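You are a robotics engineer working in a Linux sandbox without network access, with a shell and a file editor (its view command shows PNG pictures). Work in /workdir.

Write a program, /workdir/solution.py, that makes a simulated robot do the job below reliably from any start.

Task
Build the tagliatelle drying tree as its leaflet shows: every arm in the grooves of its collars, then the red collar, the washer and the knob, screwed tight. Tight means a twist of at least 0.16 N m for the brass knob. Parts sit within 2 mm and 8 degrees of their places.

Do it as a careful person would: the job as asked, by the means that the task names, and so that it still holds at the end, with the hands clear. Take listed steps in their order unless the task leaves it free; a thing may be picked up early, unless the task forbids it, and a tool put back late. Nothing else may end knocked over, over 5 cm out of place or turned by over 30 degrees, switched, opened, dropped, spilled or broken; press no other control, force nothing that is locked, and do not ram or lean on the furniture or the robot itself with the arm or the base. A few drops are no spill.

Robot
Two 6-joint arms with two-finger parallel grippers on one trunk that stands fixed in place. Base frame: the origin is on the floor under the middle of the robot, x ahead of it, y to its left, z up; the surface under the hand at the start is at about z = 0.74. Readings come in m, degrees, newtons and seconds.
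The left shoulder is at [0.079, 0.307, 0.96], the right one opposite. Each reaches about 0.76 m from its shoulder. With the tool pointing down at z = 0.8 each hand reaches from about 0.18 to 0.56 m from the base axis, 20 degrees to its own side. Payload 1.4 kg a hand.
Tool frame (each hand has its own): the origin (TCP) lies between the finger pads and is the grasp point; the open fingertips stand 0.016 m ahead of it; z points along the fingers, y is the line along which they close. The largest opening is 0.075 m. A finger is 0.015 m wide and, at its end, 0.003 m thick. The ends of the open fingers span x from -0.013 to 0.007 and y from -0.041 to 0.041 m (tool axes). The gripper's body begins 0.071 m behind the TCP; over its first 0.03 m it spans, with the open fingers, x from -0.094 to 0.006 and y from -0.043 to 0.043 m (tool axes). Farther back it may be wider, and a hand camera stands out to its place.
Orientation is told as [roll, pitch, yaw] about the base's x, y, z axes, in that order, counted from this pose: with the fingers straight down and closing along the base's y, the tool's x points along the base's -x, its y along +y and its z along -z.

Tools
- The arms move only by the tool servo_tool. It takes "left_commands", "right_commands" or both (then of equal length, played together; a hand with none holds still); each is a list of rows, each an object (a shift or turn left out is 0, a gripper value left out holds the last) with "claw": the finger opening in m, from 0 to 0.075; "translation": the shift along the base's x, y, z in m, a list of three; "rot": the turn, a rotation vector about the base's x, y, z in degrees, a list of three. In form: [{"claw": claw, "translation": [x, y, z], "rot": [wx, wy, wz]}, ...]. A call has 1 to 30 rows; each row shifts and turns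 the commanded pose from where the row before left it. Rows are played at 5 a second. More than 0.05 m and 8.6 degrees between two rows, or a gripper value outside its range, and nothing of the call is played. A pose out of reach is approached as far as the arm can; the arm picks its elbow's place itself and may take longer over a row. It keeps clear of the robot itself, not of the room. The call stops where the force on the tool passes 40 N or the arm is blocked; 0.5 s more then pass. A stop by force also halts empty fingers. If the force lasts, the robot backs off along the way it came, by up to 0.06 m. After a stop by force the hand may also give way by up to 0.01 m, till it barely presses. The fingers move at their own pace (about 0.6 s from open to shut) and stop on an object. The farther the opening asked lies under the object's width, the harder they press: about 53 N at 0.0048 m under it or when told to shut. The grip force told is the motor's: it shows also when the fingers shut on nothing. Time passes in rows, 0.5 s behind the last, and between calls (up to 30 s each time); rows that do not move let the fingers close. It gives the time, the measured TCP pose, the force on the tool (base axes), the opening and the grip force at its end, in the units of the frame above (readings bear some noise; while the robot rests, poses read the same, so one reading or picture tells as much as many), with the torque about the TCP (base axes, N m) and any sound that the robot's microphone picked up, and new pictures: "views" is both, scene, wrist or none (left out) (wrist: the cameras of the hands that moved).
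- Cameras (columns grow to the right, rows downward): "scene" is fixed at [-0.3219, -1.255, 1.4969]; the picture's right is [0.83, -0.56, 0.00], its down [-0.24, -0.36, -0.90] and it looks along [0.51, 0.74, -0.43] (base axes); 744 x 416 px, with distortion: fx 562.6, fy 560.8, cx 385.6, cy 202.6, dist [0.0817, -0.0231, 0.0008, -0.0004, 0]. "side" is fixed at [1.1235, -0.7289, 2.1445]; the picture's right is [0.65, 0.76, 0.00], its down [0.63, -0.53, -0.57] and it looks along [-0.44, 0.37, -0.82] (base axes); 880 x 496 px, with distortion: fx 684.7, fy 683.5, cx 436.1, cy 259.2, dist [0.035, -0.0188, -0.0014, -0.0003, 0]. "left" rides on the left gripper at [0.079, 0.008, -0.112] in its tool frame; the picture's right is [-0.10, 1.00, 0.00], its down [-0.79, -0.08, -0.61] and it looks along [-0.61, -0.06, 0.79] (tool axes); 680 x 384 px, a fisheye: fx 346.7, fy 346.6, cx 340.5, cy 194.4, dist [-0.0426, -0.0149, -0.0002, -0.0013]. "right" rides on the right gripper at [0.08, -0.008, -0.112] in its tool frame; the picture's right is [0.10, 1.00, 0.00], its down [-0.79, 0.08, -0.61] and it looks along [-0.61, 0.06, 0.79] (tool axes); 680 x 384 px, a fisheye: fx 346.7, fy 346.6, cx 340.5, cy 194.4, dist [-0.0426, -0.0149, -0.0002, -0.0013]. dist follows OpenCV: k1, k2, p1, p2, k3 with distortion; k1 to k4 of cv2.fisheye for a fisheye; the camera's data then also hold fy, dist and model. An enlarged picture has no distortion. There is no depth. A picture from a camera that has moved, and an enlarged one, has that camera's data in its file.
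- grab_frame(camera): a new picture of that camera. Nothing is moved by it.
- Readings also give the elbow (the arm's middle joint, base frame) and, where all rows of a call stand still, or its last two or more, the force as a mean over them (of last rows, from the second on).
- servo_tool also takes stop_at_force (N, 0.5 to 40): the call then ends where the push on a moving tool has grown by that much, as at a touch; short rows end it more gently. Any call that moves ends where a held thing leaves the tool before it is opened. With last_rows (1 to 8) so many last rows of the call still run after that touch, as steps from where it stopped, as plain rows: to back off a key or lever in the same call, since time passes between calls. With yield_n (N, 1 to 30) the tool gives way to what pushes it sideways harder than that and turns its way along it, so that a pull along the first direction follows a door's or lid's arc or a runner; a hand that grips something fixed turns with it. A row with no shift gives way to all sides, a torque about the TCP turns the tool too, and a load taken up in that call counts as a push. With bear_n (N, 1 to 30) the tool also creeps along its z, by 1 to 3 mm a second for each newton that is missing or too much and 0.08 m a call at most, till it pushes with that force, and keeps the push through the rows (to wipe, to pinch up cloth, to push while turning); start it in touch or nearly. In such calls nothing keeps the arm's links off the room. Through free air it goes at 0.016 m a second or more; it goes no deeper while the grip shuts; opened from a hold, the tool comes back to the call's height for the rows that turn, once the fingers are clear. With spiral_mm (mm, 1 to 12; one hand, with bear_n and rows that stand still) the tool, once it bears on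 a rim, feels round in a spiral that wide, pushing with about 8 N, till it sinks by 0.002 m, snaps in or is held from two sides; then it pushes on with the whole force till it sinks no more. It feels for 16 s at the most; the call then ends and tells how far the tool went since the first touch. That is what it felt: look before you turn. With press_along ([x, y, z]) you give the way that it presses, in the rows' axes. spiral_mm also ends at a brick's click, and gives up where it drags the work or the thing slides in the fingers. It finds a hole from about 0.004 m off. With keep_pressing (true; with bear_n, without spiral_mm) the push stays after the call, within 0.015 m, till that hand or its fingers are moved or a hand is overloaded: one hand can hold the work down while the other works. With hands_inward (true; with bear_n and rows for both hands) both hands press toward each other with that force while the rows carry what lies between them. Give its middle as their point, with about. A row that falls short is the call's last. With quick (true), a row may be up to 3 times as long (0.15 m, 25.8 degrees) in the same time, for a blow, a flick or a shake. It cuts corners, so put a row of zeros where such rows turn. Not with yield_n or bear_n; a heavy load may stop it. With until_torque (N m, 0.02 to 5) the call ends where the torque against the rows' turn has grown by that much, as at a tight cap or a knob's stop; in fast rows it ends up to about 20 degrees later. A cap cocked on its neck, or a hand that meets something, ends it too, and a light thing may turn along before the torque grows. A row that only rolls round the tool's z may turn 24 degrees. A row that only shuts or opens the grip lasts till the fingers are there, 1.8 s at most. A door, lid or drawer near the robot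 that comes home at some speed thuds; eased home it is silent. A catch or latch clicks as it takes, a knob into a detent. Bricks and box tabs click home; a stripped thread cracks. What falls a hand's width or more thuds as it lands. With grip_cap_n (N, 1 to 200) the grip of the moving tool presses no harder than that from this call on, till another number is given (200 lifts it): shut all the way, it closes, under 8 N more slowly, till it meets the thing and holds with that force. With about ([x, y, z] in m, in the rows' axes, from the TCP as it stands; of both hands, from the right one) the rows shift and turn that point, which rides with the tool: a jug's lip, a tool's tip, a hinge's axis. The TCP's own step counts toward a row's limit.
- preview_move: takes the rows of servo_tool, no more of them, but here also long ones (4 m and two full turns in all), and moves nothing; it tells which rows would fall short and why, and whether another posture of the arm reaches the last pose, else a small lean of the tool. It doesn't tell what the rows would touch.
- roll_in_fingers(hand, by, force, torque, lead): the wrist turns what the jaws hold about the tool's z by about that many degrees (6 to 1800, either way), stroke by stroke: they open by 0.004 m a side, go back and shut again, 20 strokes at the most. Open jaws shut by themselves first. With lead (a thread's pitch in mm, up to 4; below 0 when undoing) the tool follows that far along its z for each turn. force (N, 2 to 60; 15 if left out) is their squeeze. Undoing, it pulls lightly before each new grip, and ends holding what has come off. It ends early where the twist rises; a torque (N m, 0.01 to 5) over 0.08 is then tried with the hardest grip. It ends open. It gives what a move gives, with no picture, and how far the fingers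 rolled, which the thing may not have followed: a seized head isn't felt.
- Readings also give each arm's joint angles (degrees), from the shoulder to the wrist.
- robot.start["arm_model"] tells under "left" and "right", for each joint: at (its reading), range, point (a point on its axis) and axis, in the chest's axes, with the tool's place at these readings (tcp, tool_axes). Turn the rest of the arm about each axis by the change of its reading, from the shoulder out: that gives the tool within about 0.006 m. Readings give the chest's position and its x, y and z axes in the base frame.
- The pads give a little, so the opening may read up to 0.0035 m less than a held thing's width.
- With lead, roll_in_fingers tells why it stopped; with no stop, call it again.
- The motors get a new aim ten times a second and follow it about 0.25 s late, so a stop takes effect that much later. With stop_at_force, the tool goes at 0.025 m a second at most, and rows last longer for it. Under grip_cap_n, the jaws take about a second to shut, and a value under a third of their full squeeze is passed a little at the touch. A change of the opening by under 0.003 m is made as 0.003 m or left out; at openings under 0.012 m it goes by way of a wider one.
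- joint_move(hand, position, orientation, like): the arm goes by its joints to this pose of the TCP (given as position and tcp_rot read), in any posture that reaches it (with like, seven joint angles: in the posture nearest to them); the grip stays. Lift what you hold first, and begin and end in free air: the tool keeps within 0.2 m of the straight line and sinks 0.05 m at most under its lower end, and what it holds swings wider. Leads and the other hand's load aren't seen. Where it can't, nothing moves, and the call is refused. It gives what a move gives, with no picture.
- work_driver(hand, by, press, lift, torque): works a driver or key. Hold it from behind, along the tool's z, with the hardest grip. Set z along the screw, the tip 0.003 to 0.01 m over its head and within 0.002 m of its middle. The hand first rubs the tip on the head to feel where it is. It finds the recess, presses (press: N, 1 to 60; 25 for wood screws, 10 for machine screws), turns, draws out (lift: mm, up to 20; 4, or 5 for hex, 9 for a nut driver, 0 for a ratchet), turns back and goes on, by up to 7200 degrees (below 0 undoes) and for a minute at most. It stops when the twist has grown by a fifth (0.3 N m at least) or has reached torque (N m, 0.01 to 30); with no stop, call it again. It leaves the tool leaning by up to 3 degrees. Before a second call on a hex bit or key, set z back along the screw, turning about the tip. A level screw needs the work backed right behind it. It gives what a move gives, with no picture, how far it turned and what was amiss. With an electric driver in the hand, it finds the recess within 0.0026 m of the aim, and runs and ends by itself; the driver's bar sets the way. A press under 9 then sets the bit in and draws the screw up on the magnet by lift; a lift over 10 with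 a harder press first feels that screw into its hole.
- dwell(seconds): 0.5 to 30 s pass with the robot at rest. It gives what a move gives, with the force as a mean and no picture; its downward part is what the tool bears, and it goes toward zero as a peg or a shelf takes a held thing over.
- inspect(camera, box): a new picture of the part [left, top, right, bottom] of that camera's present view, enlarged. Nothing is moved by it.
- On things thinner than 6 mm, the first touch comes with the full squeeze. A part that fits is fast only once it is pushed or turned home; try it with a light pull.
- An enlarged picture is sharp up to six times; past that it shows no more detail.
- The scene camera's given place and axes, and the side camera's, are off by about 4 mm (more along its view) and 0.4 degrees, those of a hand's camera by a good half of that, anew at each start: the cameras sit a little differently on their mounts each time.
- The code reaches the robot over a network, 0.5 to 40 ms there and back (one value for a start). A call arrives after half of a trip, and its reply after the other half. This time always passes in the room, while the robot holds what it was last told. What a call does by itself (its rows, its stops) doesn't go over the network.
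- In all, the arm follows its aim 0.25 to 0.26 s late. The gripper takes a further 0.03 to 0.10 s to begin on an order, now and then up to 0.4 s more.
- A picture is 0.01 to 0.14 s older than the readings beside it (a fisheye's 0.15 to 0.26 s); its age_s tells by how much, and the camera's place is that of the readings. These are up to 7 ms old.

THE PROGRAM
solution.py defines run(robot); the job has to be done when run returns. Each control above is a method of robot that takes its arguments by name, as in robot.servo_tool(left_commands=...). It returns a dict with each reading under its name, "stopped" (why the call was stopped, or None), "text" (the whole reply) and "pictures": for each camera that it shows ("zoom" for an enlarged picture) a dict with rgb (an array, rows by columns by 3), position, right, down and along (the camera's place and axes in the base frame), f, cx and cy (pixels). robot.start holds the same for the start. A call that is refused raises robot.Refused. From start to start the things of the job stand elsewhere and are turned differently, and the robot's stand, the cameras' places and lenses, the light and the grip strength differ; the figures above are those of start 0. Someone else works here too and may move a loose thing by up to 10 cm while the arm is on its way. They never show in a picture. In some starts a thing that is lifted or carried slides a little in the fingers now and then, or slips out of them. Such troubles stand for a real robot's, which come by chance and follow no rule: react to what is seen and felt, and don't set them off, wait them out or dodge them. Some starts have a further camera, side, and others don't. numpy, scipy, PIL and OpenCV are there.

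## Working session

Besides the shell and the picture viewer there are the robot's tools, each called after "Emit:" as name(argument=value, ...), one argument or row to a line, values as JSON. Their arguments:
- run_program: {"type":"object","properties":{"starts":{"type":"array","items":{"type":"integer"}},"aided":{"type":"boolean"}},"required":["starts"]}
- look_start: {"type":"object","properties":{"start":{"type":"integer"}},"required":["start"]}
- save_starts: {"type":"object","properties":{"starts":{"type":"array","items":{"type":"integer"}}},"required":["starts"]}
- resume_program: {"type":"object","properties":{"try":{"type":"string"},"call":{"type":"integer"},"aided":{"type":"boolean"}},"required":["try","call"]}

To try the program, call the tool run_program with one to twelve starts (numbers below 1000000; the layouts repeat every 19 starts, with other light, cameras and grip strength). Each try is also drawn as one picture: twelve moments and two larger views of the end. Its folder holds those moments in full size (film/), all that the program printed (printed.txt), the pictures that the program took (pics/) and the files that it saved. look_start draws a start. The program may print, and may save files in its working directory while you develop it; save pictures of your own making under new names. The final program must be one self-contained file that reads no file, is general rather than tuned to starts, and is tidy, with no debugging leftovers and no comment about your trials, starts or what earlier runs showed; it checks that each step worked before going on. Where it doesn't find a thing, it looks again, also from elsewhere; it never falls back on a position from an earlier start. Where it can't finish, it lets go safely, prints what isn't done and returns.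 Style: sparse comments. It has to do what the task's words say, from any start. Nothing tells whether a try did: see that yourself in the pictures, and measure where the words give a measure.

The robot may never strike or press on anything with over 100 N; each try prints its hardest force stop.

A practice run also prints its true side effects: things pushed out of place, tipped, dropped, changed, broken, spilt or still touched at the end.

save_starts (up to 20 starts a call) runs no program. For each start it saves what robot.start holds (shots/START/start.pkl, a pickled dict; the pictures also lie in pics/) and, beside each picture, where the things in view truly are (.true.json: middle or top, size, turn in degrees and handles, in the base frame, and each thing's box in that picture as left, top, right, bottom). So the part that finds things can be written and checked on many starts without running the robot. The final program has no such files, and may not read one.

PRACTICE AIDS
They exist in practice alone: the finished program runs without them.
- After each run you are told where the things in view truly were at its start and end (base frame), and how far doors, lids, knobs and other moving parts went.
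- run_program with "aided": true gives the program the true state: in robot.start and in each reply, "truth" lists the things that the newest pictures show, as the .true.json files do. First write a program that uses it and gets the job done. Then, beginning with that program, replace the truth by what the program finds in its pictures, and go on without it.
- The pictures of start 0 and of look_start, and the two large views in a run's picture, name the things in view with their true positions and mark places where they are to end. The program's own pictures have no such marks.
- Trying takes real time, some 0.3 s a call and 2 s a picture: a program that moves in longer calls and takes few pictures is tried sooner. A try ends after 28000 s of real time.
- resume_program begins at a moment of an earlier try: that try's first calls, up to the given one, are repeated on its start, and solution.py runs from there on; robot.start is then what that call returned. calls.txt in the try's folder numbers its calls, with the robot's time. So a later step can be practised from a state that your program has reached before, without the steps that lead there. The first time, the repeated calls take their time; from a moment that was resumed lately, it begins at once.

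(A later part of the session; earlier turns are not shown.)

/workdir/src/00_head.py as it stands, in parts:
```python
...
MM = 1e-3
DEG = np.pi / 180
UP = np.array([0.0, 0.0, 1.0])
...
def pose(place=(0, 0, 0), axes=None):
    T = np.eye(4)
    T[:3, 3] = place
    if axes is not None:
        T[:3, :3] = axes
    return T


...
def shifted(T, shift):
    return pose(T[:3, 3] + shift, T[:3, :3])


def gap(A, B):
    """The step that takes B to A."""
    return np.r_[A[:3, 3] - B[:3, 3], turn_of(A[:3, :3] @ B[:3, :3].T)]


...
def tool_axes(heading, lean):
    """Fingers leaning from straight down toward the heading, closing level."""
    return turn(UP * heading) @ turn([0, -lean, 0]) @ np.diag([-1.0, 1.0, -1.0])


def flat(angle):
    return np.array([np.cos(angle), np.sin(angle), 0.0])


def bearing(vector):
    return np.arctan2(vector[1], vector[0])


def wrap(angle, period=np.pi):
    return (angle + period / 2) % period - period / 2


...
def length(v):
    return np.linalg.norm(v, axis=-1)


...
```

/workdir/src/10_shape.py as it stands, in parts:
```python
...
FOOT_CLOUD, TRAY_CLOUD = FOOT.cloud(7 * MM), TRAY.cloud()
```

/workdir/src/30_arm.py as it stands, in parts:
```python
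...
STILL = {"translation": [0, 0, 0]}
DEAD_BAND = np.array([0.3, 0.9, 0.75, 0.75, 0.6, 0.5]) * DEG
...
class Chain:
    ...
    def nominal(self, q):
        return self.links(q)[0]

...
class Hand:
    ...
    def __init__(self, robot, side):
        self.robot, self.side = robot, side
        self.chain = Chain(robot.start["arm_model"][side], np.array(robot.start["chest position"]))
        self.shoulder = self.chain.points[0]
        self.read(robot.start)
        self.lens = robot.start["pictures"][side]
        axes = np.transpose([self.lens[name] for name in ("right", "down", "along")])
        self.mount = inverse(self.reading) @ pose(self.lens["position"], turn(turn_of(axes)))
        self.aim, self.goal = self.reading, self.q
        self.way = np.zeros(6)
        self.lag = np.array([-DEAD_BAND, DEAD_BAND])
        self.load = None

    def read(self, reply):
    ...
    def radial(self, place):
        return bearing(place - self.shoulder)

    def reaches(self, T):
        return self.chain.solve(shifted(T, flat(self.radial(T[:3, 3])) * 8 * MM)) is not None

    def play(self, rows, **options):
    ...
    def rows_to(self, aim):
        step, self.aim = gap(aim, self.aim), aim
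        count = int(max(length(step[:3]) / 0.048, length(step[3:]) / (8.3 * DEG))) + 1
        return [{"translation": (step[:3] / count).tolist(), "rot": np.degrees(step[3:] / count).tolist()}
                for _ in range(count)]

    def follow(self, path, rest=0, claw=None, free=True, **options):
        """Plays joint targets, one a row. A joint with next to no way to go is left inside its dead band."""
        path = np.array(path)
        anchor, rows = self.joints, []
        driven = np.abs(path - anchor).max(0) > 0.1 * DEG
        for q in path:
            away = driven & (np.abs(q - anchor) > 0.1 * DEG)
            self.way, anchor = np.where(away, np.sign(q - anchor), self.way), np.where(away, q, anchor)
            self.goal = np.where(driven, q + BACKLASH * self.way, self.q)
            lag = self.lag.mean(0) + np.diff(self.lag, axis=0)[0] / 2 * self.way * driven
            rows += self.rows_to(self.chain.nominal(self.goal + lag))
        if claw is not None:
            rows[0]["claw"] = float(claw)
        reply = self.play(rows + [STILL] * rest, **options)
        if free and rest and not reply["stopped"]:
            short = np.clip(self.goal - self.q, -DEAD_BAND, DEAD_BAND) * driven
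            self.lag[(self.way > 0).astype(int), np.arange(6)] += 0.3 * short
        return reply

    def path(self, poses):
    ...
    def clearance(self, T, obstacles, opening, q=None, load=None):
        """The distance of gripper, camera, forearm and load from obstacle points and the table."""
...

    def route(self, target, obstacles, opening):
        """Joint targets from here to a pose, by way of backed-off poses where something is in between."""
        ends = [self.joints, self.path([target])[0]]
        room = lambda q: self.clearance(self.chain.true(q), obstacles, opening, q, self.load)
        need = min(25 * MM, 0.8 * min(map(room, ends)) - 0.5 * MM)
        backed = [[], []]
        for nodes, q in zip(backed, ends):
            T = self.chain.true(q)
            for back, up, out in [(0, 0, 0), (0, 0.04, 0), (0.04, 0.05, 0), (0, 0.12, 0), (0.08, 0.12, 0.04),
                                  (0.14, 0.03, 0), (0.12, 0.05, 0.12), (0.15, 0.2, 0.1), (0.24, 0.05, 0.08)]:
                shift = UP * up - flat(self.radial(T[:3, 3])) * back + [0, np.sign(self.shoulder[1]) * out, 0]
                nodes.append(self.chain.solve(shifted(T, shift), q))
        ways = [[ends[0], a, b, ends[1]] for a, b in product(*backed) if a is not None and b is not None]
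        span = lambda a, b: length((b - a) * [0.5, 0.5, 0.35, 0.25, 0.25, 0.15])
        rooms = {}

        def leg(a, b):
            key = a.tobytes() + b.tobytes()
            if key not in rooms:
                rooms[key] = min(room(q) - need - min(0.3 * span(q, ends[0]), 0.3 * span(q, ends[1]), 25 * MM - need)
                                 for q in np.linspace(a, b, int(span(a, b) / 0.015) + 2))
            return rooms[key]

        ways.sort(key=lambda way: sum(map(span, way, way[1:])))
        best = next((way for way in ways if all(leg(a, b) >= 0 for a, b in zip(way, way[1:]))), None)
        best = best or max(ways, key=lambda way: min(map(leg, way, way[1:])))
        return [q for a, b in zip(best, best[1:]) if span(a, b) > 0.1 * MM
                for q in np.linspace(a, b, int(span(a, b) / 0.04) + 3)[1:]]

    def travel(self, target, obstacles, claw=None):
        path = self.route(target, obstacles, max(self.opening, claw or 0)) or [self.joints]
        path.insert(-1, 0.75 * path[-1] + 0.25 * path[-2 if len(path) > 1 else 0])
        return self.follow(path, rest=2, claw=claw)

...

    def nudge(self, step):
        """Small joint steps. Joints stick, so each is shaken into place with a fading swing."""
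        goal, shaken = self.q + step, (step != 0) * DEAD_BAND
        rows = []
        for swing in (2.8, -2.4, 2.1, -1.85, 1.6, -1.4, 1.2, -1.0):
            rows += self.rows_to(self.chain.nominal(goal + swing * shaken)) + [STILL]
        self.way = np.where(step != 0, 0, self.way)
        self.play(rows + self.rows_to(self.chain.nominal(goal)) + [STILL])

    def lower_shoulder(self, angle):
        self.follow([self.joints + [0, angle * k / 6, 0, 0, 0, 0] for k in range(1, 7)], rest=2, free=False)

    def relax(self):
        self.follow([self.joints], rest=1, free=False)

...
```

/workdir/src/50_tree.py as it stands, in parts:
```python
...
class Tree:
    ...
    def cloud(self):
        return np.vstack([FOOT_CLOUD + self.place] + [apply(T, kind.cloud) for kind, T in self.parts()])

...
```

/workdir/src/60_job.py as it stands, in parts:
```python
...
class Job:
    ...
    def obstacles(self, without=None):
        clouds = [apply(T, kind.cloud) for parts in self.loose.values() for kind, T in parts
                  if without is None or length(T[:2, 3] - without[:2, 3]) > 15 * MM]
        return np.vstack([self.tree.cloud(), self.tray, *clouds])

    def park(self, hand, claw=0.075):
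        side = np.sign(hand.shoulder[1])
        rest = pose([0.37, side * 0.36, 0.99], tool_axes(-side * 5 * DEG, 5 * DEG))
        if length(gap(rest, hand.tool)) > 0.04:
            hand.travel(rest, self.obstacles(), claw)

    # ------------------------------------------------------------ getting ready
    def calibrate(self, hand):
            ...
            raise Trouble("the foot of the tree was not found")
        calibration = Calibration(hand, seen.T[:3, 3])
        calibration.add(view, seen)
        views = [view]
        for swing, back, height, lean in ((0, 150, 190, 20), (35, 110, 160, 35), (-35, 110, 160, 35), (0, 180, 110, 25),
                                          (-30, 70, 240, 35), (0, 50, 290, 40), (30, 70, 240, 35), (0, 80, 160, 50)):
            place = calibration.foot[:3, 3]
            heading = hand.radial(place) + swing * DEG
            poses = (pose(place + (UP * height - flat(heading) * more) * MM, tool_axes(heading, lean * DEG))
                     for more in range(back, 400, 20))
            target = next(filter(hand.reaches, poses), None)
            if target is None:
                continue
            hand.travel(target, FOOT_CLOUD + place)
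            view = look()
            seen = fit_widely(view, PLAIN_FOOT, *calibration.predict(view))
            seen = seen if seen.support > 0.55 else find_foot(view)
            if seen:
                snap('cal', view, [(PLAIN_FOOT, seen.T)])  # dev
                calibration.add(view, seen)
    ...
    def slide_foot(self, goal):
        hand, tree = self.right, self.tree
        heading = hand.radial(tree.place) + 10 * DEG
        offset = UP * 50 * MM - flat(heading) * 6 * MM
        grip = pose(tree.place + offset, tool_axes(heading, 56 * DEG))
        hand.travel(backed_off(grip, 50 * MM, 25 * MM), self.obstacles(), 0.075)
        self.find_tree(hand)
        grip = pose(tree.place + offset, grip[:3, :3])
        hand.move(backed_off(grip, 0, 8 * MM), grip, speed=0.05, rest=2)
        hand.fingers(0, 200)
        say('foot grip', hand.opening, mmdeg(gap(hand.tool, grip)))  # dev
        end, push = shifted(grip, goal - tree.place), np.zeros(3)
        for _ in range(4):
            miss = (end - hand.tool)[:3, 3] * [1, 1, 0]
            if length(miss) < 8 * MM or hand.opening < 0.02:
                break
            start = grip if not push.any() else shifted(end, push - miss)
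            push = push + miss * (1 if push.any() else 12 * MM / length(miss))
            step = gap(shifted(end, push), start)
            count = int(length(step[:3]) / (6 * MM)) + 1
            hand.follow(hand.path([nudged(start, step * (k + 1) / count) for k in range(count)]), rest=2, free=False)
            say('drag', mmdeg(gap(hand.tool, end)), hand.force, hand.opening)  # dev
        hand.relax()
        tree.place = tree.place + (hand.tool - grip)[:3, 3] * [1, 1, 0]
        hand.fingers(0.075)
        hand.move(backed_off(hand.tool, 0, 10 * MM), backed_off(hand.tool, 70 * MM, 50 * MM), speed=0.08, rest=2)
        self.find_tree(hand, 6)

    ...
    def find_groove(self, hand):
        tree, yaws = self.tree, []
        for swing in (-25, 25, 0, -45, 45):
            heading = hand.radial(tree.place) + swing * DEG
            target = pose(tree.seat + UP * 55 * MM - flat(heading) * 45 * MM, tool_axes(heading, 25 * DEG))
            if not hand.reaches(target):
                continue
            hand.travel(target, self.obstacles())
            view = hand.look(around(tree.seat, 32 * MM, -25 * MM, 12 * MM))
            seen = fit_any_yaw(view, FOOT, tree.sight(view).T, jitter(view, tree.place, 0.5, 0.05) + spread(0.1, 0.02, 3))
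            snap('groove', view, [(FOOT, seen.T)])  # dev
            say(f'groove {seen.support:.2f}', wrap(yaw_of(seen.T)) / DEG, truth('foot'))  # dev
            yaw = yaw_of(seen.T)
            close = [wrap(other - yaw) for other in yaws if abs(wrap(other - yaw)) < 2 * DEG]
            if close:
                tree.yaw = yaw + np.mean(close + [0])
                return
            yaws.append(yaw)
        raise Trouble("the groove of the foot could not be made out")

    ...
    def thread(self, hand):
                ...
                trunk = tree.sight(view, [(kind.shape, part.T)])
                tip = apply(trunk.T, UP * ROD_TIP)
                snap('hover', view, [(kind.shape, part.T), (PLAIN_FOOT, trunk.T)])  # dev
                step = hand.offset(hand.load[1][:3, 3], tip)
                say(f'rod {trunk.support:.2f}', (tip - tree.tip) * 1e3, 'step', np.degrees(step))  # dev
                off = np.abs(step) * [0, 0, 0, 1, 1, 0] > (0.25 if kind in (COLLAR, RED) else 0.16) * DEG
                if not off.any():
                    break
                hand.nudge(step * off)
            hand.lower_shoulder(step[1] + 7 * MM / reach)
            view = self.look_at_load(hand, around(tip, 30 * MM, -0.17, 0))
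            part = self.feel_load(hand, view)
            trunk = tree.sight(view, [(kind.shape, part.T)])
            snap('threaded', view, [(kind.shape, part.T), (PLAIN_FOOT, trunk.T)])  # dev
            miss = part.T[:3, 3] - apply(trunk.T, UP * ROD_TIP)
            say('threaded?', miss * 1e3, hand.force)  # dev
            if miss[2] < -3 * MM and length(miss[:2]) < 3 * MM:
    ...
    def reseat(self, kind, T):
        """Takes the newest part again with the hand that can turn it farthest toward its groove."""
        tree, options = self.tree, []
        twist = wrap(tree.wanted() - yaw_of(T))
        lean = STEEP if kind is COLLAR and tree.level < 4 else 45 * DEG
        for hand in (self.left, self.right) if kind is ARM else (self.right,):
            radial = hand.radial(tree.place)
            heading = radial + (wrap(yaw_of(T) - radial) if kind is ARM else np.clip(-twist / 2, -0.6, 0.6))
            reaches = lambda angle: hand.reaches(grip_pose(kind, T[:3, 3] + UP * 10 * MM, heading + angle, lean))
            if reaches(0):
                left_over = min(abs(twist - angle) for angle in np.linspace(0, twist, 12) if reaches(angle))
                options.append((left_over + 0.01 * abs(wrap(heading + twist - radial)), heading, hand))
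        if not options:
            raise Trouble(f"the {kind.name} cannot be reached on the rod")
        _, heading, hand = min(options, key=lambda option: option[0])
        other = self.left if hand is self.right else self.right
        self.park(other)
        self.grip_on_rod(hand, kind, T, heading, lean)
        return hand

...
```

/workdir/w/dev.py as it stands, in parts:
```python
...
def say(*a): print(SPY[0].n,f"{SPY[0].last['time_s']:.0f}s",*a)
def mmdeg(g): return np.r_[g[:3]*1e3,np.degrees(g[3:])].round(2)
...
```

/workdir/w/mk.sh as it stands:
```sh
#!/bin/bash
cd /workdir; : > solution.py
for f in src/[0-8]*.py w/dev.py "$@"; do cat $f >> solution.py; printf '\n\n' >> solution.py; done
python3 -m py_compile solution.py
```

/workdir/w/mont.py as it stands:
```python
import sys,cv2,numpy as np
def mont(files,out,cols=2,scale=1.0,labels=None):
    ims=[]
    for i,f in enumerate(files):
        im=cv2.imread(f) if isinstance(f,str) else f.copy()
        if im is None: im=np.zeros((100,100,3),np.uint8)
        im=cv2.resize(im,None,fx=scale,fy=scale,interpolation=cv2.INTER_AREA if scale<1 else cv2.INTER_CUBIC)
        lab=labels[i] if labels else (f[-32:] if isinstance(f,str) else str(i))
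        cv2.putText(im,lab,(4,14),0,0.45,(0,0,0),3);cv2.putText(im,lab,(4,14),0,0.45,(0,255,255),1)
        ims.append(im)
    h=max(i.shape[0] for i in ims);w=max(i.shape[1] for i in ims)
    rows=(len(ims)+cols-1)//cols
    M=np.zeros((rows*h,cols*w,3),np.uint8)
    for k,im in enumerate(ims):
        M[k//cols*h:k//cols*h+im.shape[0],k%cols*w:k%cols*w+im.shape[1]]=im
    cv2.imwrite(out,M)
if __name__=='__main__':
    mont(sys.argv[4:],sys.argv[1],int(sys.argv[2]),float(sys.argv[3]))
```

```bash
cd /workdir; python3 - <<'E'
p='src/30_arm.py';s=open(p).read()
s=s.replace("        self.lag = np.array([-DEAD_BAND, DEAD_BAND])\n","        self.bias, self.band = np.zeros(6), DEAD_BAND.copy()\n        self.adrift = False\n")
s=s.replace('''            lag = self.lag.mean(0) + np.diff(self.lag, axis=0)[0] / 2 * self.way * driven
            rows += self.rows_to(self.chain.nominal(self.goal + lag))''','''            rows += self.rows_to(self.chain.nominal(self.goal + self.bias + self.band * self.way * driven))''')
s=s.replace('''            self.lag[(self.way > 0).astype(int), np.arange(6)] += 0.3 * short
''','''            self.bias += 0.15 * short
            self.band = np.clip(self.band + 0.15 * short * self.way, 0.5 * DEAD_BAND, 2 * DEAD_BAND)
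''')
s=s.replace('''                self.aim, self.goal = self.reading, self.q
                break''','''                self.aim, self.goal, self.bias = self.reading, self.q, np.zeros(6)
                self.adrift = True
                break''')
a=s.index('    def nudge(');b=s.index('    def lower_shoulder')
s=s[:a]+'''    def nudge(self, step, moving):
        """Small joint steps. Joints stick, so each is shaken into place with a fading swing."""
        goal, rows = self.q + step * moving, []
        for swing in (2.8, -2.4, 2.1, -1.85, 1.6, -1.4, 1.2, -1.0, 0):
            rows += self.rows_to(self.chain.nominal(goal + self.bias + swing * DEAD_BAND * moving)) + [STILL]
        self.way = self.way * ~moving
        self.play(rows)
        self.bias += 0.4 * np.clip(goal - self.q, -2 * DEG, 2 * DEG) * moving

    def regain_aim(self):
        """After a stop the commanded pose is only roughly known; a shaken arm comes to rest on it."""
        if self.adrift:
            self.nudge(np.zeros(6), np.ones(6, bool))
            self.aim, self.bias, self.adrift = self.reading, np.zeros(6), False

'''+s[b:]
s=s.replace('''    def route(self''','''    def standpoint(self, place, heading, lean, obstacles):
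        """The pose nearest to a place, back along the heading, that is in reach and has room."""
        poses = (pose(place - flat(heading) * back, tool_axes(heading, lean)) for back in np.arange(0, 0.25, 0.01))
        return next((T for T in poses if self.reaches(T) and self.clearance(T, obstacles, 0.075) > 15 * MM), None)

    def route(self''')
open(p,'w').write(s)

p='src/60_job.py';s=open(p).read()
s=s.replace("hand.nudge(step * off)","hand.nudge(step, off)")
s=s.replace('''            poses = (pose(place + (UP * height - flat(heading) * more) * MM, tool_axes(heading, lean * DEG))
                     for more in range(back, 400, 20))
            target = next(filter(hand.reaches, poses), None)
''','''            target = hand.standpoint(place + (UP * height - flat(heading) * back) * MM, heading, lean * DEG, FOOT_CLOUD + place)
''')
s=s.replace('''            target = pose(tree.seat + UP * 55 * MM - flat(heading) * 45 * MM, tool_axes(heading, 25 * DEG))
            if not hand.reaches(target):''','''            target = hand.standpoint(tree.seat + UP * 70 * MM - flat(heading) * 45 * MM, heading, 40 * DEG, tree.cloud())
            if target is None:''')
s=s.replace('''            hand.travel(rest, self.obstacles(), claw)''','''            hand.travel(rest, self.obstacles(), claw)
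        hand.regain_aim()''')
s=s.replace('''        heading = hand.radial(tree.place) + 10 * DEG
''','''        radial = hand.radial(tree.place)
        heading = radial + np.clip(wrap(bearing(tree.place - goal) - radial), -20 * DEG, 20 * DEG)
''')
a=s.index("        end, push = shifted(grip");b=s.index("        hand.relax()\n        tree.place")
s=s[:a]+'''        end, aim = shifted(grip, goal - tree.place), grip
        for _ in range(10):
            miss = (end - hand.tool)[:3, 3] * [1, 1, 0]
            if length(miss) < 8 * MM or hand.opening < 0.02:
                break
            poses = [shifted(aim, miss * min(1, 0.035 / length(miss)) * share) for share in np.linspace(0, 1, 7)[1:]]
            hand.follow(hand.path(poses), rest=1, free=False)
            aim = poses[-1]
            say('drag', mmdeg(gap(hand.tool, end)), hand.force, hand.opening)  # dev
'''+s[b:]
open(p,'w').write(s)
E
w/mk.sh w/x3.py
```

```text
(no output)
```

Emit:
run_program(
  starts=[5],
  aided=true,
)

```text
start 5: the program crashed; ended at 616 s after 360 calls; force stops 0; side effects: none; picture: runs/016_start5/film.png
truly, at the start (base frame, m): marble tree foot middle [0.586, 0.01, 0.876], turned -64.0 degrees; drying arm middle [0.533, 0.423, 0.761], turned 1.0 degrees; drying arm middle [0.534, 0.375, 0.761], turned 1.0 degrees; drying arm middle [0.535, 0.327, 0.761], turned 1.0 degrees; drying arm middle [0.535, 0.279, 0.761], turned 1.0 degrees; drying arm middle [0.536, 0.231, 0.761], turned 1.0 degrees; drying arm middle [0.537, 0.183, 0.761], turned 1.0 degrees; grooved collar middle [0.687, -0.223, 0.751], turned -176.0 degrees; grooved collar middle [0.682, -0.315, 0.751], turned -136.0 degrees; grooved collar middle [0.515, -0.167, 0.756],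 turned -110.0 degrees; grooved collar middle [0.515, -0.235, 0.756], turned -15.0 degrees; grooved collar middle [0.432, -0.185, 0.756], turned -176.0 degrees; red top collar middle [0.587, -0.167, 0.752], turned -70.0 degrees; wide washer middle [0.443, -0.235, 0.755], turned -90.0 degrees; brass knob middle [0.423, -0.279, 0.756], turned 170.0 degrees; collar tray middle [0.515, -0.235, 0.748], turned -90.0 degrees
truly, at the end (base frame, m): marble tree foot middle [0.507, -0.014, 0.876], turned -59.0 degrees; drying arm middle [0.507, -0.013, 0.983], turned -85.0 degrees; drying arm middle [0.507, -0.014, 0.957], turned -123.0 degrees; drying arm middle [0.506, -0.014, 0.933], turned 27.0 degrees; drying arm middle [0.506, -0.014, 0.909], turned -2.0 degrees; drying arm middle [0.506, -0.014, 0.886], turned -31.0 degrees; drying arm middle [0.506, -0.014, 0.862], turned -60.0 degrees; grooved collar middle [0.507, -0.014, 0.945], turned -138.0 degrees; grooved collar middle [0.507, -0.013, 0.969], turned -107.0 degrees; grooved collar middle [0.506, -0.014, 0.874], turned -46.0 degrees; grooved collar middle [0.507, -0.014, 0.921], turned 13.0 degrees; grooved collar middle [0.506, -0.014, 0.898], turned 163.0 degrees; red top collar middle [0.587, -0.167, 0.752], turned -70.0 degrees; wide washer middle [0.443, -0.235, 0.755], turned -90.0 degrees; brass knob middle [0.423, -0.279, 0.756], turned 169.0 degrees; drying arm tray middle [0.535, 0.303, 0.748], turned -89.0 degrees
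 0.02] tilt 0.5 open 0.0231
351 602s rod 0.55 [ 1.01 -0.4  -0.79] step [ 0.    1.15  0.   -0.03 -0.1   0.  ]
353 604s load 0.67 [-0.19  0.08  0.1   0.04  0.03  0.01] tilt 1.9 open 0.0231
353 604s threaded? [ 2.06 -0.42 -9.08] [-4.2  1.2 -0.9]
354 607s glide [ 2.31 -1.19  4.02  0.25 -0.52  0.23] [-4.3 -0.1  1.2]
355 608s glide [ 1.76 -0.16 -1.53  0.35  0.05  0.06] [11.4 -4.4  4. ]
359 612s bias 0.78 232 [ 3.25 -2.49 -2.35 -0.8  -0.7  -1.55]
359 612s top 0.76 trunk 0.55 above 2.10 yaw -83.4 wanted 88.8 [ 0.47  0.33  0.6   0.22 -0.23 -0.12] [('drying', [0.507, -0.013, 0.983], 0.979, -85.0, 0), ('drying', [0.507, -0.014, 0.957], 0.953, -123.0, 0), ('drying', [0.506, -0.014, 0.933], 0.929, 27.0, 0), ('drying', [0.506, -0.014, 0.909], 0.905, -2.0, 0), ('drying', [0.506, -0.014, 0.886], 0.882, -31.0, 0), ('drying', [0.506, -0.014, 0.862], 0.858, -60.0, 0), ('grooved', [0.507, -0.014, 0.945], 0.934, -138.0, 0), ('grooved', [0.507, -0.013, 0.969], 0.958, -107.0, 0), ('grooved', [0.506, -0.014, 0.874], 0.863, -46.0, 0), ('grooved', [0.507, -0.014, 0.921], 0.91, 13.0, 0), ('grooved', [0.506, -0.014, 0.898], 0.887, 163.0, 0)]
Traceback (most recent call last):
  File "solution.py", line 1400, in run
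    for _ in range(14): step(job)
                        ~~~~^^^^^
  File "solution.py", line 1391, in step
    hand=job.reseat(kind,upright(job.tree.seat+UP*3*MM*(above>1.5*MM),yaw))
  File "solution.py", line 1266, in reseat
    self.grip_on_rod(hand, kind, T, heading, lean)
    ~~~~~~~~~~~~~~~~^^^^^^^^^^^^^^^^^^^^^^^^^^^^^^
  File "solution.py", line 1241, in grip_on_rod
    hand.travel(backed_off(tool, 25 * MM, 20 * MM), self.obstacles(), kind.width + 0.02)
    ~~~~~~~~~~~^^^^^^^^^^^^^^^^^^^^^^^^^^^^^^^^^^^^^^^^^^^^^^^^^^^^^^^^^^^^^^^^^^^^^^^^^
  File "solution.py", line 648, in travel
    path = self.route(target, obstacles, max(self.opening, claw or 0)) or [self.joints]
           ~~~~~~~~~~^^^^^^^^^^^^^^^^^^^^^^^^^^^^^^^^^^^^^^^^^^^^^^^^^
  File "solution.py", line 620, in route
    ends = [self.joints, self.path([target])[0]]
                         ~~~~~~~~~^^^^^^^^^^
  File "solution.py", line 578, in path
    raise Trouble(f"the {self.side} hand cannot reach {T[:3, 3].round(3)}")
<run_path>.Trouble: the right hand cannot reach [ 0.51 -0.09  1.01]
```

```bash
cd /workdir; grep -v -E "^[0-9]+ [0-9]+s (arm|collar|red collar|washer|knob) 0" runs/016_start5/printed.txt | sed -E "s/ \[\('(drying|marble).*//" | grep -v -E " load " | cut -c1-150 | head -150
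```

```text
19 32s calibrated right [582.59  18.68] [1.68 1.48 2.96 1.55 6.1  6.16 6.8  4.06 3.6 ] 
   fingers [0.05 0.16 0.06] [-4.35  1.83  4.29] wrist [5.88 1.26 0.16] tool [-0.42  0.73 -0.11]
19 32s foot to [ 0.5  -0.    0.74] from [0.58 0.02 0.74]
21 34s tree 0.91 [-0.31  0.95 -2.37]
23 39s foot grip 0.036 [ 1.31 -1.16  2.42  0.05 -0.56 -0.14]
24 41s drag [64.78 19.43  4.64  0.83 -2.86  0.49] [12.2  5.4 -3. ] 0.0313
25 42s drag [31.14 10.81  4.33  1.17 -2.7   0.5 ] [12.1  4.9 -1.8] 0.0313
26 44s drag [-1.26  0.06  4.35  1.4  -2.28  0.31] [11.5  4.8 -2.5] 0.0313
30 49s tree 0.92 [ 9.03  2.46 -1.15]
49 84s calibrated left [508.62  -7.38] [0.59 0.93 1.57 2.01 0.2  1.1  0.2  0.2  2.24] 
   fingers [0.12 0.13 0.13] [-0.56  3.59 -1.38] wrist [-3.41  2.52  0.08] tool [-0.02 -0.15 -0.26]
51 88s groove 0.77 -59.33176115804811
53 93s groove 0.74 -58.94719314580988
53 93s checkpoint ready
56 98s grasp [ 0.12 13.75 42.    0.    0.    0.04  8.05]
58 103s close 0.79 [ 1.1  -1.25 -0.41 -0.13 -0.28  0.07]
60 106s gripped 0.0231 [-0.09 -0.11 -0.76 -0.02 -0.08 -0.28]
62 108s checkpoint picked0
65 116s rod 0.79 [-0.11 -0.18 -0.03] step [ 0.    1.12  0.   -0.03 -0.05  0.  ]
67 118s threaded? [ 0.04 -0.31 -2.1 ] [-0.3 -0.4  3.5]
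70 123s rod 0.83 [-0.27  0.   -0.02] step [ 0.    1.42  0.   -0.08  0.32  0.  ]
72 127s rod 0.82 [0.71 0.28 0.17] step [ 0.    1.53  0.   -0.35 -0.07  0.  ]
74 131s rod 0.81 [0.96 0.21 0.28] step [ 0.    1.53  0.   -0.51 -0.05  0.  ]
76 136s rod 0.86 [1.16 0.79 0.22] step [ 0.    1.56  0.   -0.01 -0.03  0.  ]
78 138s threaded? [ 0.83 -0.66 -6.38] [-3.8  1.6 -0.5]
79 142s glide [ 0.34 -0.3  -0.3   0.21  0.17  0.2 ] [-7.6  2.9 -0.3]
81 144s glide [ 0.14 -0.93  0.9   0.14 -0.35  0.01] [-2.3  1.5  2.3]
85 147s top 0.70 trunk 0.86 above -0.19 yaw -59.1 wanted -59.1 [-0.12 -0.69 -1.69  0.11 -0.01 -0.02]
86 152s checkpoint done1
88 152s grasp [  0.93 -20.    46.     0.     0.     0.06   7.4 ]
90 157s close 0.76 [ 5.45  0.44 -0.95 -0.13 -0.31  0.37]
92 162s gripped 0.0408 [-0.34  0.05 -0.86  0.01  0.19  0.21]
94 163s checkpoint picked1
98 177s rod 0.89 [-1.51 -2.09  1.23] step [0.   1.06 0.   0.4  0.35 0.  ]
100 181s rod 0.91 [-1.65 -2.45 -0.15] step [ 0.    1.06  0.   -0.38 -0.11  0.  ]
102 185s rod 0.90 [-1.46 -2.66  0.12] step [ 0.    0.99  0.    0.43 -0.16  0.  ]
104 189s rod 0.91 [-1.06 -3.3  -0.21] step [ 0.    1.07  0.   -0.15 -0.14  0.  ]
106 192s threaded? [ 0.45 -0.08 -5.95] [-5.4 -1.3 -0.7]
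107 194s glide [-0.68 -0.91 -1.92 -0.21  0.07  0.03] [-0.2 -1.4  3.2]
110 199s pivot [-1.   -0.19 -0.62 -0.08  0.2   0.19] [-5.8 -3.9 -1.3] 0.0408
112 201s glide [-0.68 -0.19  6.99  0.95  0.23  0.18] [-10.2  -5.9   2.4]
113 201s bias 0.79 330 [ 1.01  3.37 -3.92  0.91 -0.81  0.66]
114 203s glide [ 0.43  0.94 14.06  1.38 -0.29  0.14] [-3.5 -4.3  9. ]
118 207s bias 0.80 235 [ 3.98  2.42 -2.47  1.16 -1.49  0.06]
118 207s top 0.81 trunk 0.88 above -0.15 yaw -60.8 wanted -59.1 [-0.38  0.57 -1.64  0.11 -0.03 -2.41]
119 212s checkpoint done2
121 212s grasp [ 0.07  8.4  42.    0.    0.    0.04  7.68]
123 217s close 0.78 [ 7.23  1.61  4.26  0.22 -0.54  0.21]
125 221s gripped 0.0231 [ 0.5  -0.38 -0.2  -0.23 -0.29 -0.15]
127 222s checkpoint picked2
130 230s rod 0.76 [-0.09  0.79  0.29] step [0.   1.18 0.   0.22 0.5  0.  ]
132 235s rod 0.74 [-0.09  0.76 -0.09] step [ 0.    1.15  0.   -0.19  0.18  0.  ]
134 239s rod 0.76 [-0.22  0.7  -0.11] step [0.   1.15 0.   0.15 0.04 0.  ]
136 241s threaded? [ 1.1  -0.92 -7.19] [-2.7  1.7  0.1]
137 245s glide [ 0.68 -0.17  1.08 -0.16 -0.43  0.05] [0.4 0.4 2.7]
138 245s bias 0.68 152 [ 1.29  0.13 -1.19 -0.02 -0.37 -0.52]
139 246s glide [ 0.48 -0.05  0.21  0.09 -0.23  0.01] [-6.1  3.1 -1.5]
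140 248s glide [ 0.01 -0.66  1.25 -0.1  -0.41 -0.02] [ 0.1 -0.3  2.9]
144 251s bias 0.78 210 [ 1.93  0.43 -1.7   0.17 -1.09 -0.62]
144 251s top 0.69 trunk 0.76 above 0.03 yaw -30.1 wanted -30.4 [-0.21 -0.31 -1.47  0.1   0.02  0.24]
145 257s checkpoint done3
147 257s grasp [ 0.09 10.   42.    0.    0.    0.06  5.38]
149 262s close 0.78 [ 3.47 -1.24 -1.56  0.02 -0.05  0.03]
152 268s gripped 0.0411 [ 3.09  2.8   1.8   0.14 -0.54  0.4 ]
154 269s checkpoint picked3
157 278s rod 0.91 [ 0.63 -1.19 -0.01] step [ 0.    1.33  0.   -0.26  0.73  0.  ]
159 283s rod 0.91 [ 0.53 -1.45 -1.07] step [ 0.    1.29  0.   -0.02  0.1   0.  ]
161 285s threaded? [-0.16  0.21 -7.96] [-5.2 -3.2 -1.8]
162 287s glide [-1.7  -1.2  -2.63 -0.23  0.22 -0.33] [-1.9 -1.9  0.6]
165 292s pivot [ 0.99 -0.82  0.77 -0.03 -0.16 -0.32] [-7.2 -5.1 -1.4] 0.0411
167 294s glide [-1.14 -1.11 -0.31 -0.23  0.08  0.02] [-5.2 -6.6 -1.5]
168 294s bias 0.75 315 [ 1.02 -0.66 -1.56 -0.14 -0.05 -1.37]
169 295s glide [-0.52 -0.12  1.01  0.1   0.08 -0.03] [-6.6 -6.3 -2. ]
170 297s glide [-0.2  -0.58  1.63  0.14  0.08 -0.13] [0.5 0.8 3.4]
174 300s bias 0.72 260 [ 0.98 -0.53 -0.54 -0.29 -0.07 -1.29]
174 300s top 0.85 trunk 0.81 above 0.22 yaw -30.6 wanted -29.7 [-0.31 -0.17 -1.28  0.1   0.01 -0.77]
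175 306s checkpoint done4
177 306s grasp [ 0.02  2.57 42.    0.    0.    0.04  8.  ]
179 310s close 0.80 [ 3.06 -0.    0.94  0.18 -0.14 -0.09]
181 314s gripped 0.0231 [-0.8  -0.9   1.44 -0.14 -0.27 -0.14]
183 316s checkpoint picked4
186 324s rod 0.72 [ 0.77 -0.08  0.66] step [ 0.    1.32  0.   -0.24  0.38  0.  ]
188 328s rod 0.76 [ 0.12  0.37 -0.15] step [0.   1.27 0.   0.51 0.1  0.  ]
190 332s rod 0.73 [-0.04 -0.12 -0.27] step [ 0.    1.32  0.   -0.31  0.08  0.  ]
192 336s rod 0.71 [-0.04 -0.24 -0.28] step [ 0.    1.34  0.   -0.12  0.08  0.  ]
194 338s threaded? [ 0.46 -0.61 -3.89] [-2.2  0.7  1.4]
195 342s glide [ 0.32 -0.14  0.75 -0.16 -0.14 -0.21] [-5.5  7.  -3.1]
196 342s bias 0.73 162 [ 0.99  0.38 -1.58  0.55 -0.81 -1.09]
197 344s glide [ 1.03  0.68 -0.56  0.32 -0.17  0.15] [ 5.1 -4.3 -0.7]
198 345s glide [ 0.76 -0.05  2.2   0.01 -0.38 -0.02] [-1.2  1.1  1.7]
202 348s bias 0.74 210 [ 0.79  0.87 -2.01  0.56 -0.85 -1.32]
202 348s top 0.68 trunk 0.84 above -0.12 yaw -0.2 wanted -0.2 [ 0.1  -0.24 -1.62  0.19  0.12 -0.12]
203 355s checkpoint done5
205 355s grasp [ 0.    0.   42.    0.    0.    0.06 22.74]
207 359s close 0.76 [ 4.52 -1.05 -1.18 -0.1  -0.09 -0.23]
209 364s gripped 0.0411 [-0.94 -0.3  -0.95  0.04  0.01  0.16]
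211 365s checkpoint picked5
214 374s rod 0.92 [-0.44 -0.62  0.57] step [ 0.    1.39  0.    0.02 -0.24  0.  ]
216 376s threaded? [ 0.5  -0.53 -5.59] [-5.9 -4.4 -3. ]
217 379s glide [-0.31  0.03  1.17  0.24 -0.07 -0.06] [ 0.7 -0.1  3.3]
218 379s bias 0.73 305 [ 1.09  0.62 -1.99 -0.03 -0.01 -1.79]
219 380s glide [-0.98 -1.38 -0.05 -0.02  0.15 -0.09] [-6.5 -5.1 -2.6]
220 382s glide [-0.26 -0.99  1.94  0.05  0.03 -0.16] [-0.1  0.3  2.7]
224 385s bias 0.72 245 [ 2.17 -0.21 -1.83  0.45 -0.06 -2.05]
224 385s top 0.79 trunk 0.71 above 0.42 yaw 0.4 wanted 0.2 [ 0.57 -0.49 -1.08  0.03  0.12  0.06]
225 390s checkpoint done6
227 390s grasp [ 0.03 -3.35 42.    0.    0.    0.04  8.03]
229 395s close 0.79 [-1.76 -0.77 -0.79 -0.01 -0.01 -0.15]
231 398s gripped 0.0231 [-1.17  0.38 -0.99  0.3  -0.11  0.05]
233 400s checkpoint picked6
236 408s rod 0.67 [ 0.69  0.07 -0.03] step [0.   1.23 0.   0.29 0.03 0.  ]
238 412s rod 0.65 [ 0.86 -0.01 -0.36] step [ 0.    1.38  0.   -0.05 -0.01  0.  ]
240 414s threaded? [  0.29  -0.24 -10.01] [-4.5  2.8 -2.1]
241 418s glide [ 0.36 -0.69  1.98 -0.31  0.15 -0.38] [-6.2 10.3 -3.7]
242 420s glide [ 0.71 -0.22  2.63 -0.22  0.13 -0.2 ] [ 6.4 -7.4  1.9]
246 423s bias 0.76 253 [ 0.93  1.72 -2.02  1.29 -0.32 -1.6 ]
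246 423s top 0.67 trunk 0.78 above 1.26 yaw 28.0 wanted 30.8 [ 0.65 -0.23 -0.24  0.79 -0.23  3.05]
247 430s checkpoint done7
249 430s grasp [ 0.    0.   42.    0.    0.    0.06 27.23]
251 434s close 0.76 [ 3.15 -1.45 -0.26 -0.14 -0.11 -1.28]
253 439s gripped 0.0411 [ 0.34 -0.11  2.69  0.15 -0.13 -0.05]
255 440s checkpoint picked7
258 448s rod 0.87 [-2.28 -0.26  1.31] step [ 0.    1.17  0.    0.63 -0.42  0.  ]
260 452s rod 0.84 [-0.99 -1.27  0.43] step [ 0.    1.24  0.   -0.26 -0.02  0.  ]
262 457s rod 0.84 [-0.64 -1.98  0.09] step [ 0.    1.24  0.    0.05 -0.04  0.  ]
264 459s threaded? [ 0.7   0.5  -5.63] [-6.  -2.7 -3.2]
265 461s glide [-0.62 -0.37 -0.25 -0.18  0.18 -0.15] [-0.3 -1.1  3.3]
266 461s bias 0.73 235 [-1.24  0.05 -2.07 -0.28 -0.27 -1.14]
267 463s glide [-0.95 -0.68 -0.87  0.19  0.23  0.15] [-7.4 -4.7 -2.7]
268 464s glide [-0.06 -0.45 -0.69 -0.22  0.17 -0.01] [2.5 0.8 6.8]
272 468s bias 0.81 214 [ 1.2   0.46 -1.45  1.52  0.55 -1.24]
272 468s top 0.77 trunk 0.71 above 0.07 yaw 28.0 wanted 28.4 [ 0.88 -0.23 -1.43 -0.14 -0.13 -0.49]
273 472s checkpoint done8
275 472s grasp [ 0.08 -9.06 42.    0.    0.    0.04  8.53]
277 477s close 0.79 [-0.95  0.51 -0.85  0.02 -0.06 -0.05]
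281 482s gripped 0.0231 [-1.99  0.81 -0.01  0.13  0.01  0.16]
283 484s checkpoint picked8
286 492s rod 0.57 [ 0.48  0.29 -0.16] step [ 0.    1.25  0.    0.36 -0.31  0.  ]
288 496s rod 0.56 [ 0.58  0.68 -0.14] step [ 0.    1.11  0.   -0.19  0.14  0.  ]
290 501s rod 0.57 [ 1.37  1.   -0.4 ] step [ 0.    1.21  0.   -0.    0.06  0.  ]
292 503s threaded? [-0.46  1.57 -6.63] [-2.3  0.8  1.3]
293 506s glide [ 2.35  0.45  1.35  0.55 -0.34 -0.09] [-6.6  0.3 -1.4]
294 507s glide [-0.21 -0.43 -0.48  0.22  0.29 -0.14] [12.1 -2.1  3.9]
298 511s bias 0.77 296 [-0.41 -3.35 -2.22 -0.23 -0.18 -0.64]
298 511s top 0.75 trunk 0.55 above 2.58 yaw -87.3 wanted 58.4 [-0.43 -0.59  1.08  0.19  0.51  0.08]
303 523s regrip [-0.16  0.98 -0.24] 0.0231 [ 0.    0.29 -2.53  0.15  0.05 -0.14]
304 526s glide [-0.58  0.72 -0.32 -0.11  0.17  0.39] [8.4 2.  1.8]
305 526s bias 0.74 207 [-0.38  0.86 -0.34  0.87  0.53 -0.92]
306 527s glide [-0.36 -0.23 -0.91  0.02  0.35  0.01] [6.8 1.5 1.1]
307 528s glide [-0.35 -1.2  -0.68 -0.1   0.13 -0.14] [ 1.1 -0.1  2.7]
```

View /workdir/runs/016_start5/film.png

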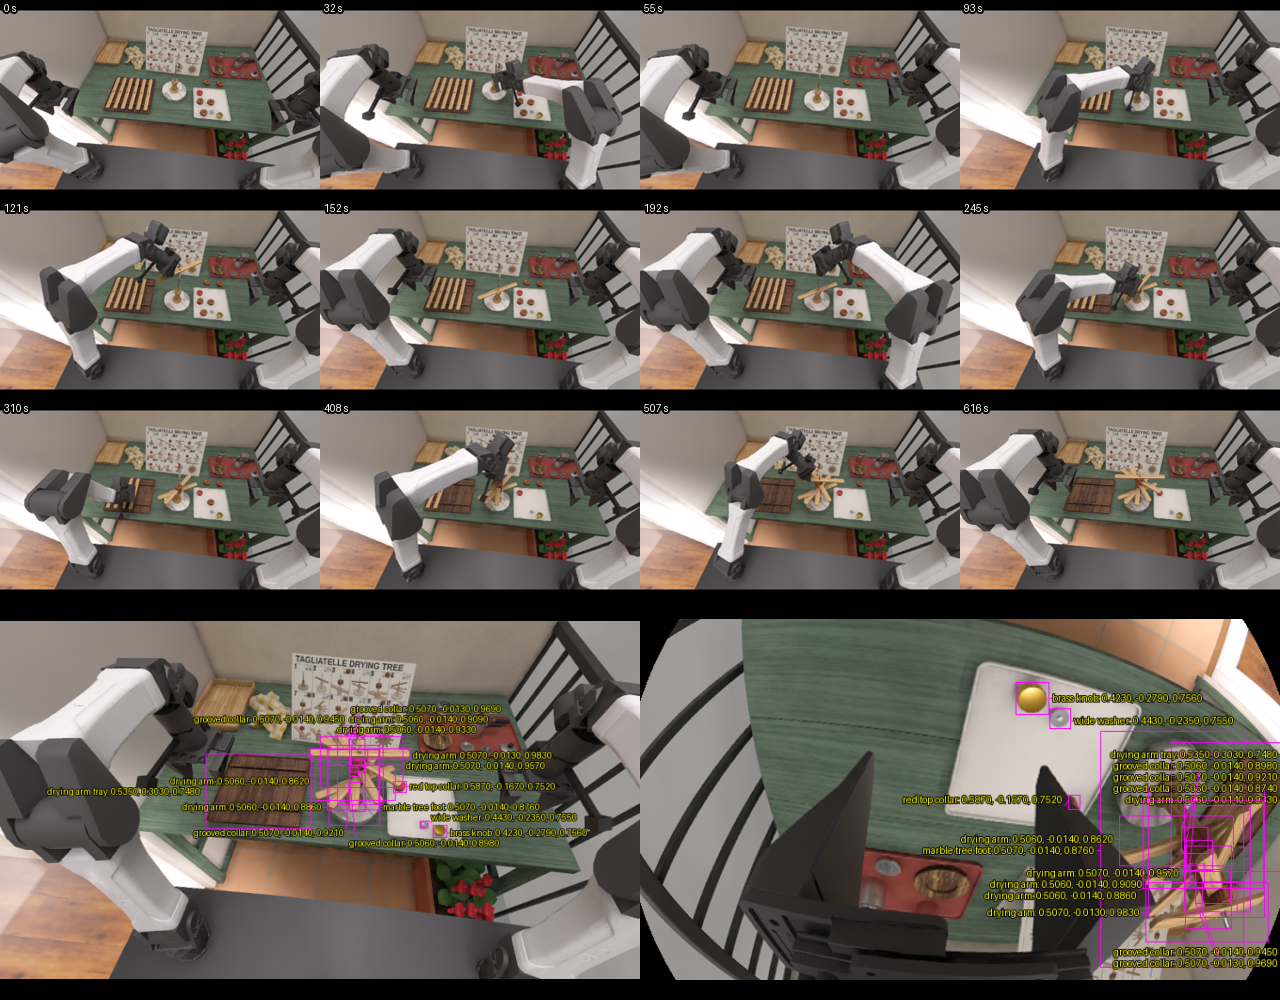

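```bash
cd /workdir; for d in runs/005_* runs/008_* runs/016*; do stat -c '%y %n' $d/solution.py $d/log.pkl $d/film.png | cut -c12-19,36-; done; stat -c '%y %n' runs/016_start5/cp_*.pkl | cut -c12-19,36- | sort | head -30; python3 w/mont.py w/m1.png 4 0.55 runs/016_start5/dbg/0{111_pivot,113_bias,246_top,286_hover,292_threaded,298_top,351_hover,359_top}.jpg
```

```text
00:51:13 runs/005_start17/solution.py
00:53:21 runs/005_start17/log.pkl
00:00:00 runs/005_start17/film.png
00:51:13 runs/005_start5/solution.py
00:53:17 runs/005_start5/log.pkl
00:00:00 runs/005_start5/film.png
00:51:12 runs/005_start8/solution.py
00:53:18 runs/005_start8/log.pkl
00:00:00 runs/005_start8/film.png
01:17:33 runs/008_start17/solution.py
01:17:55 runs/008_start17/log.pkl
00:00:00 runs/008_start17/film.png
01:17:19 runs/008_start24/solution.py
01:17:33 runs/008_start24/log.pkl
00:00:00 runs/008_start24/film.png
01:17:17 runs/008_start36/solution.py
01:17:30 runs/008_start36/log.pkl
00:00:00 runs/008_start36/film.png
01:17:18 runs/008_start43/solution.py
01:17:33 runs/008_start43/log.pkl
00:00:00 runs/008_start43/film.png
01:17:30 runs/008_start55/solution.py
01:17:44 runs/008_start55/log.pkl
00:00:00 runs/008_start55/film.png
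01:17:18 runs/008_start62/solution.py
01:17:33 runs/008_start62/log.pkl
00:00:00 runs/008_start62/film.png
02:03:42 runs/016_start5/solution.py
02:16:45 runs/016_start5/log.pkl
00:00:00 runs/016_start5/film.png
02:05:17 runs/016_start5/cp_ready.pkl
02:05:33 runs/016_start5/cp_picked0.pkl
02:06:32 runs/016_start5/cp_done1.pkl
02:06:44 runs/016_start5/cp_picked1.pkl
02:07:43 runs/016_start5/cp_done2.pkl
02:07:54 runs/016_start5/cp_picked2.pkl
02:08:38 runs/016_start5/cp_done3.pkl
02:08:50 runs/016_start5/cp_picked3.pkl
02:09:35 runs/016_start5/cp_done4.pkl
02:09:46 runs/016_start5/cp_picked4.pkl
02:10:36 runs/016_start5/cp_done5.pkl
02:10:47 runs/016_start5/cp_picked5.pkl
02:11:18 runs/016_start5/cp_done6.pkl
02:11:29 runs/016_start5/cp_picked6.pkl
02:12:07 runs/016_start5/cp_done7.pkl
02:12:18 runs/016_start5/cp_picked7.pkl
02:13:02 runs/016_start5/cp_done8.pkl
02:13:16 runs/016_start5/cp_picked8.pkl
02:14:47 runs/016_start5/cp_done9.pkl
02:14:58 runs/016_start5/cp_picked9.pkl
02:15:46 runs/016_start5/cp_done10.pkl
02:15:56 runs/016_start5/cp_picked10.pkl
```

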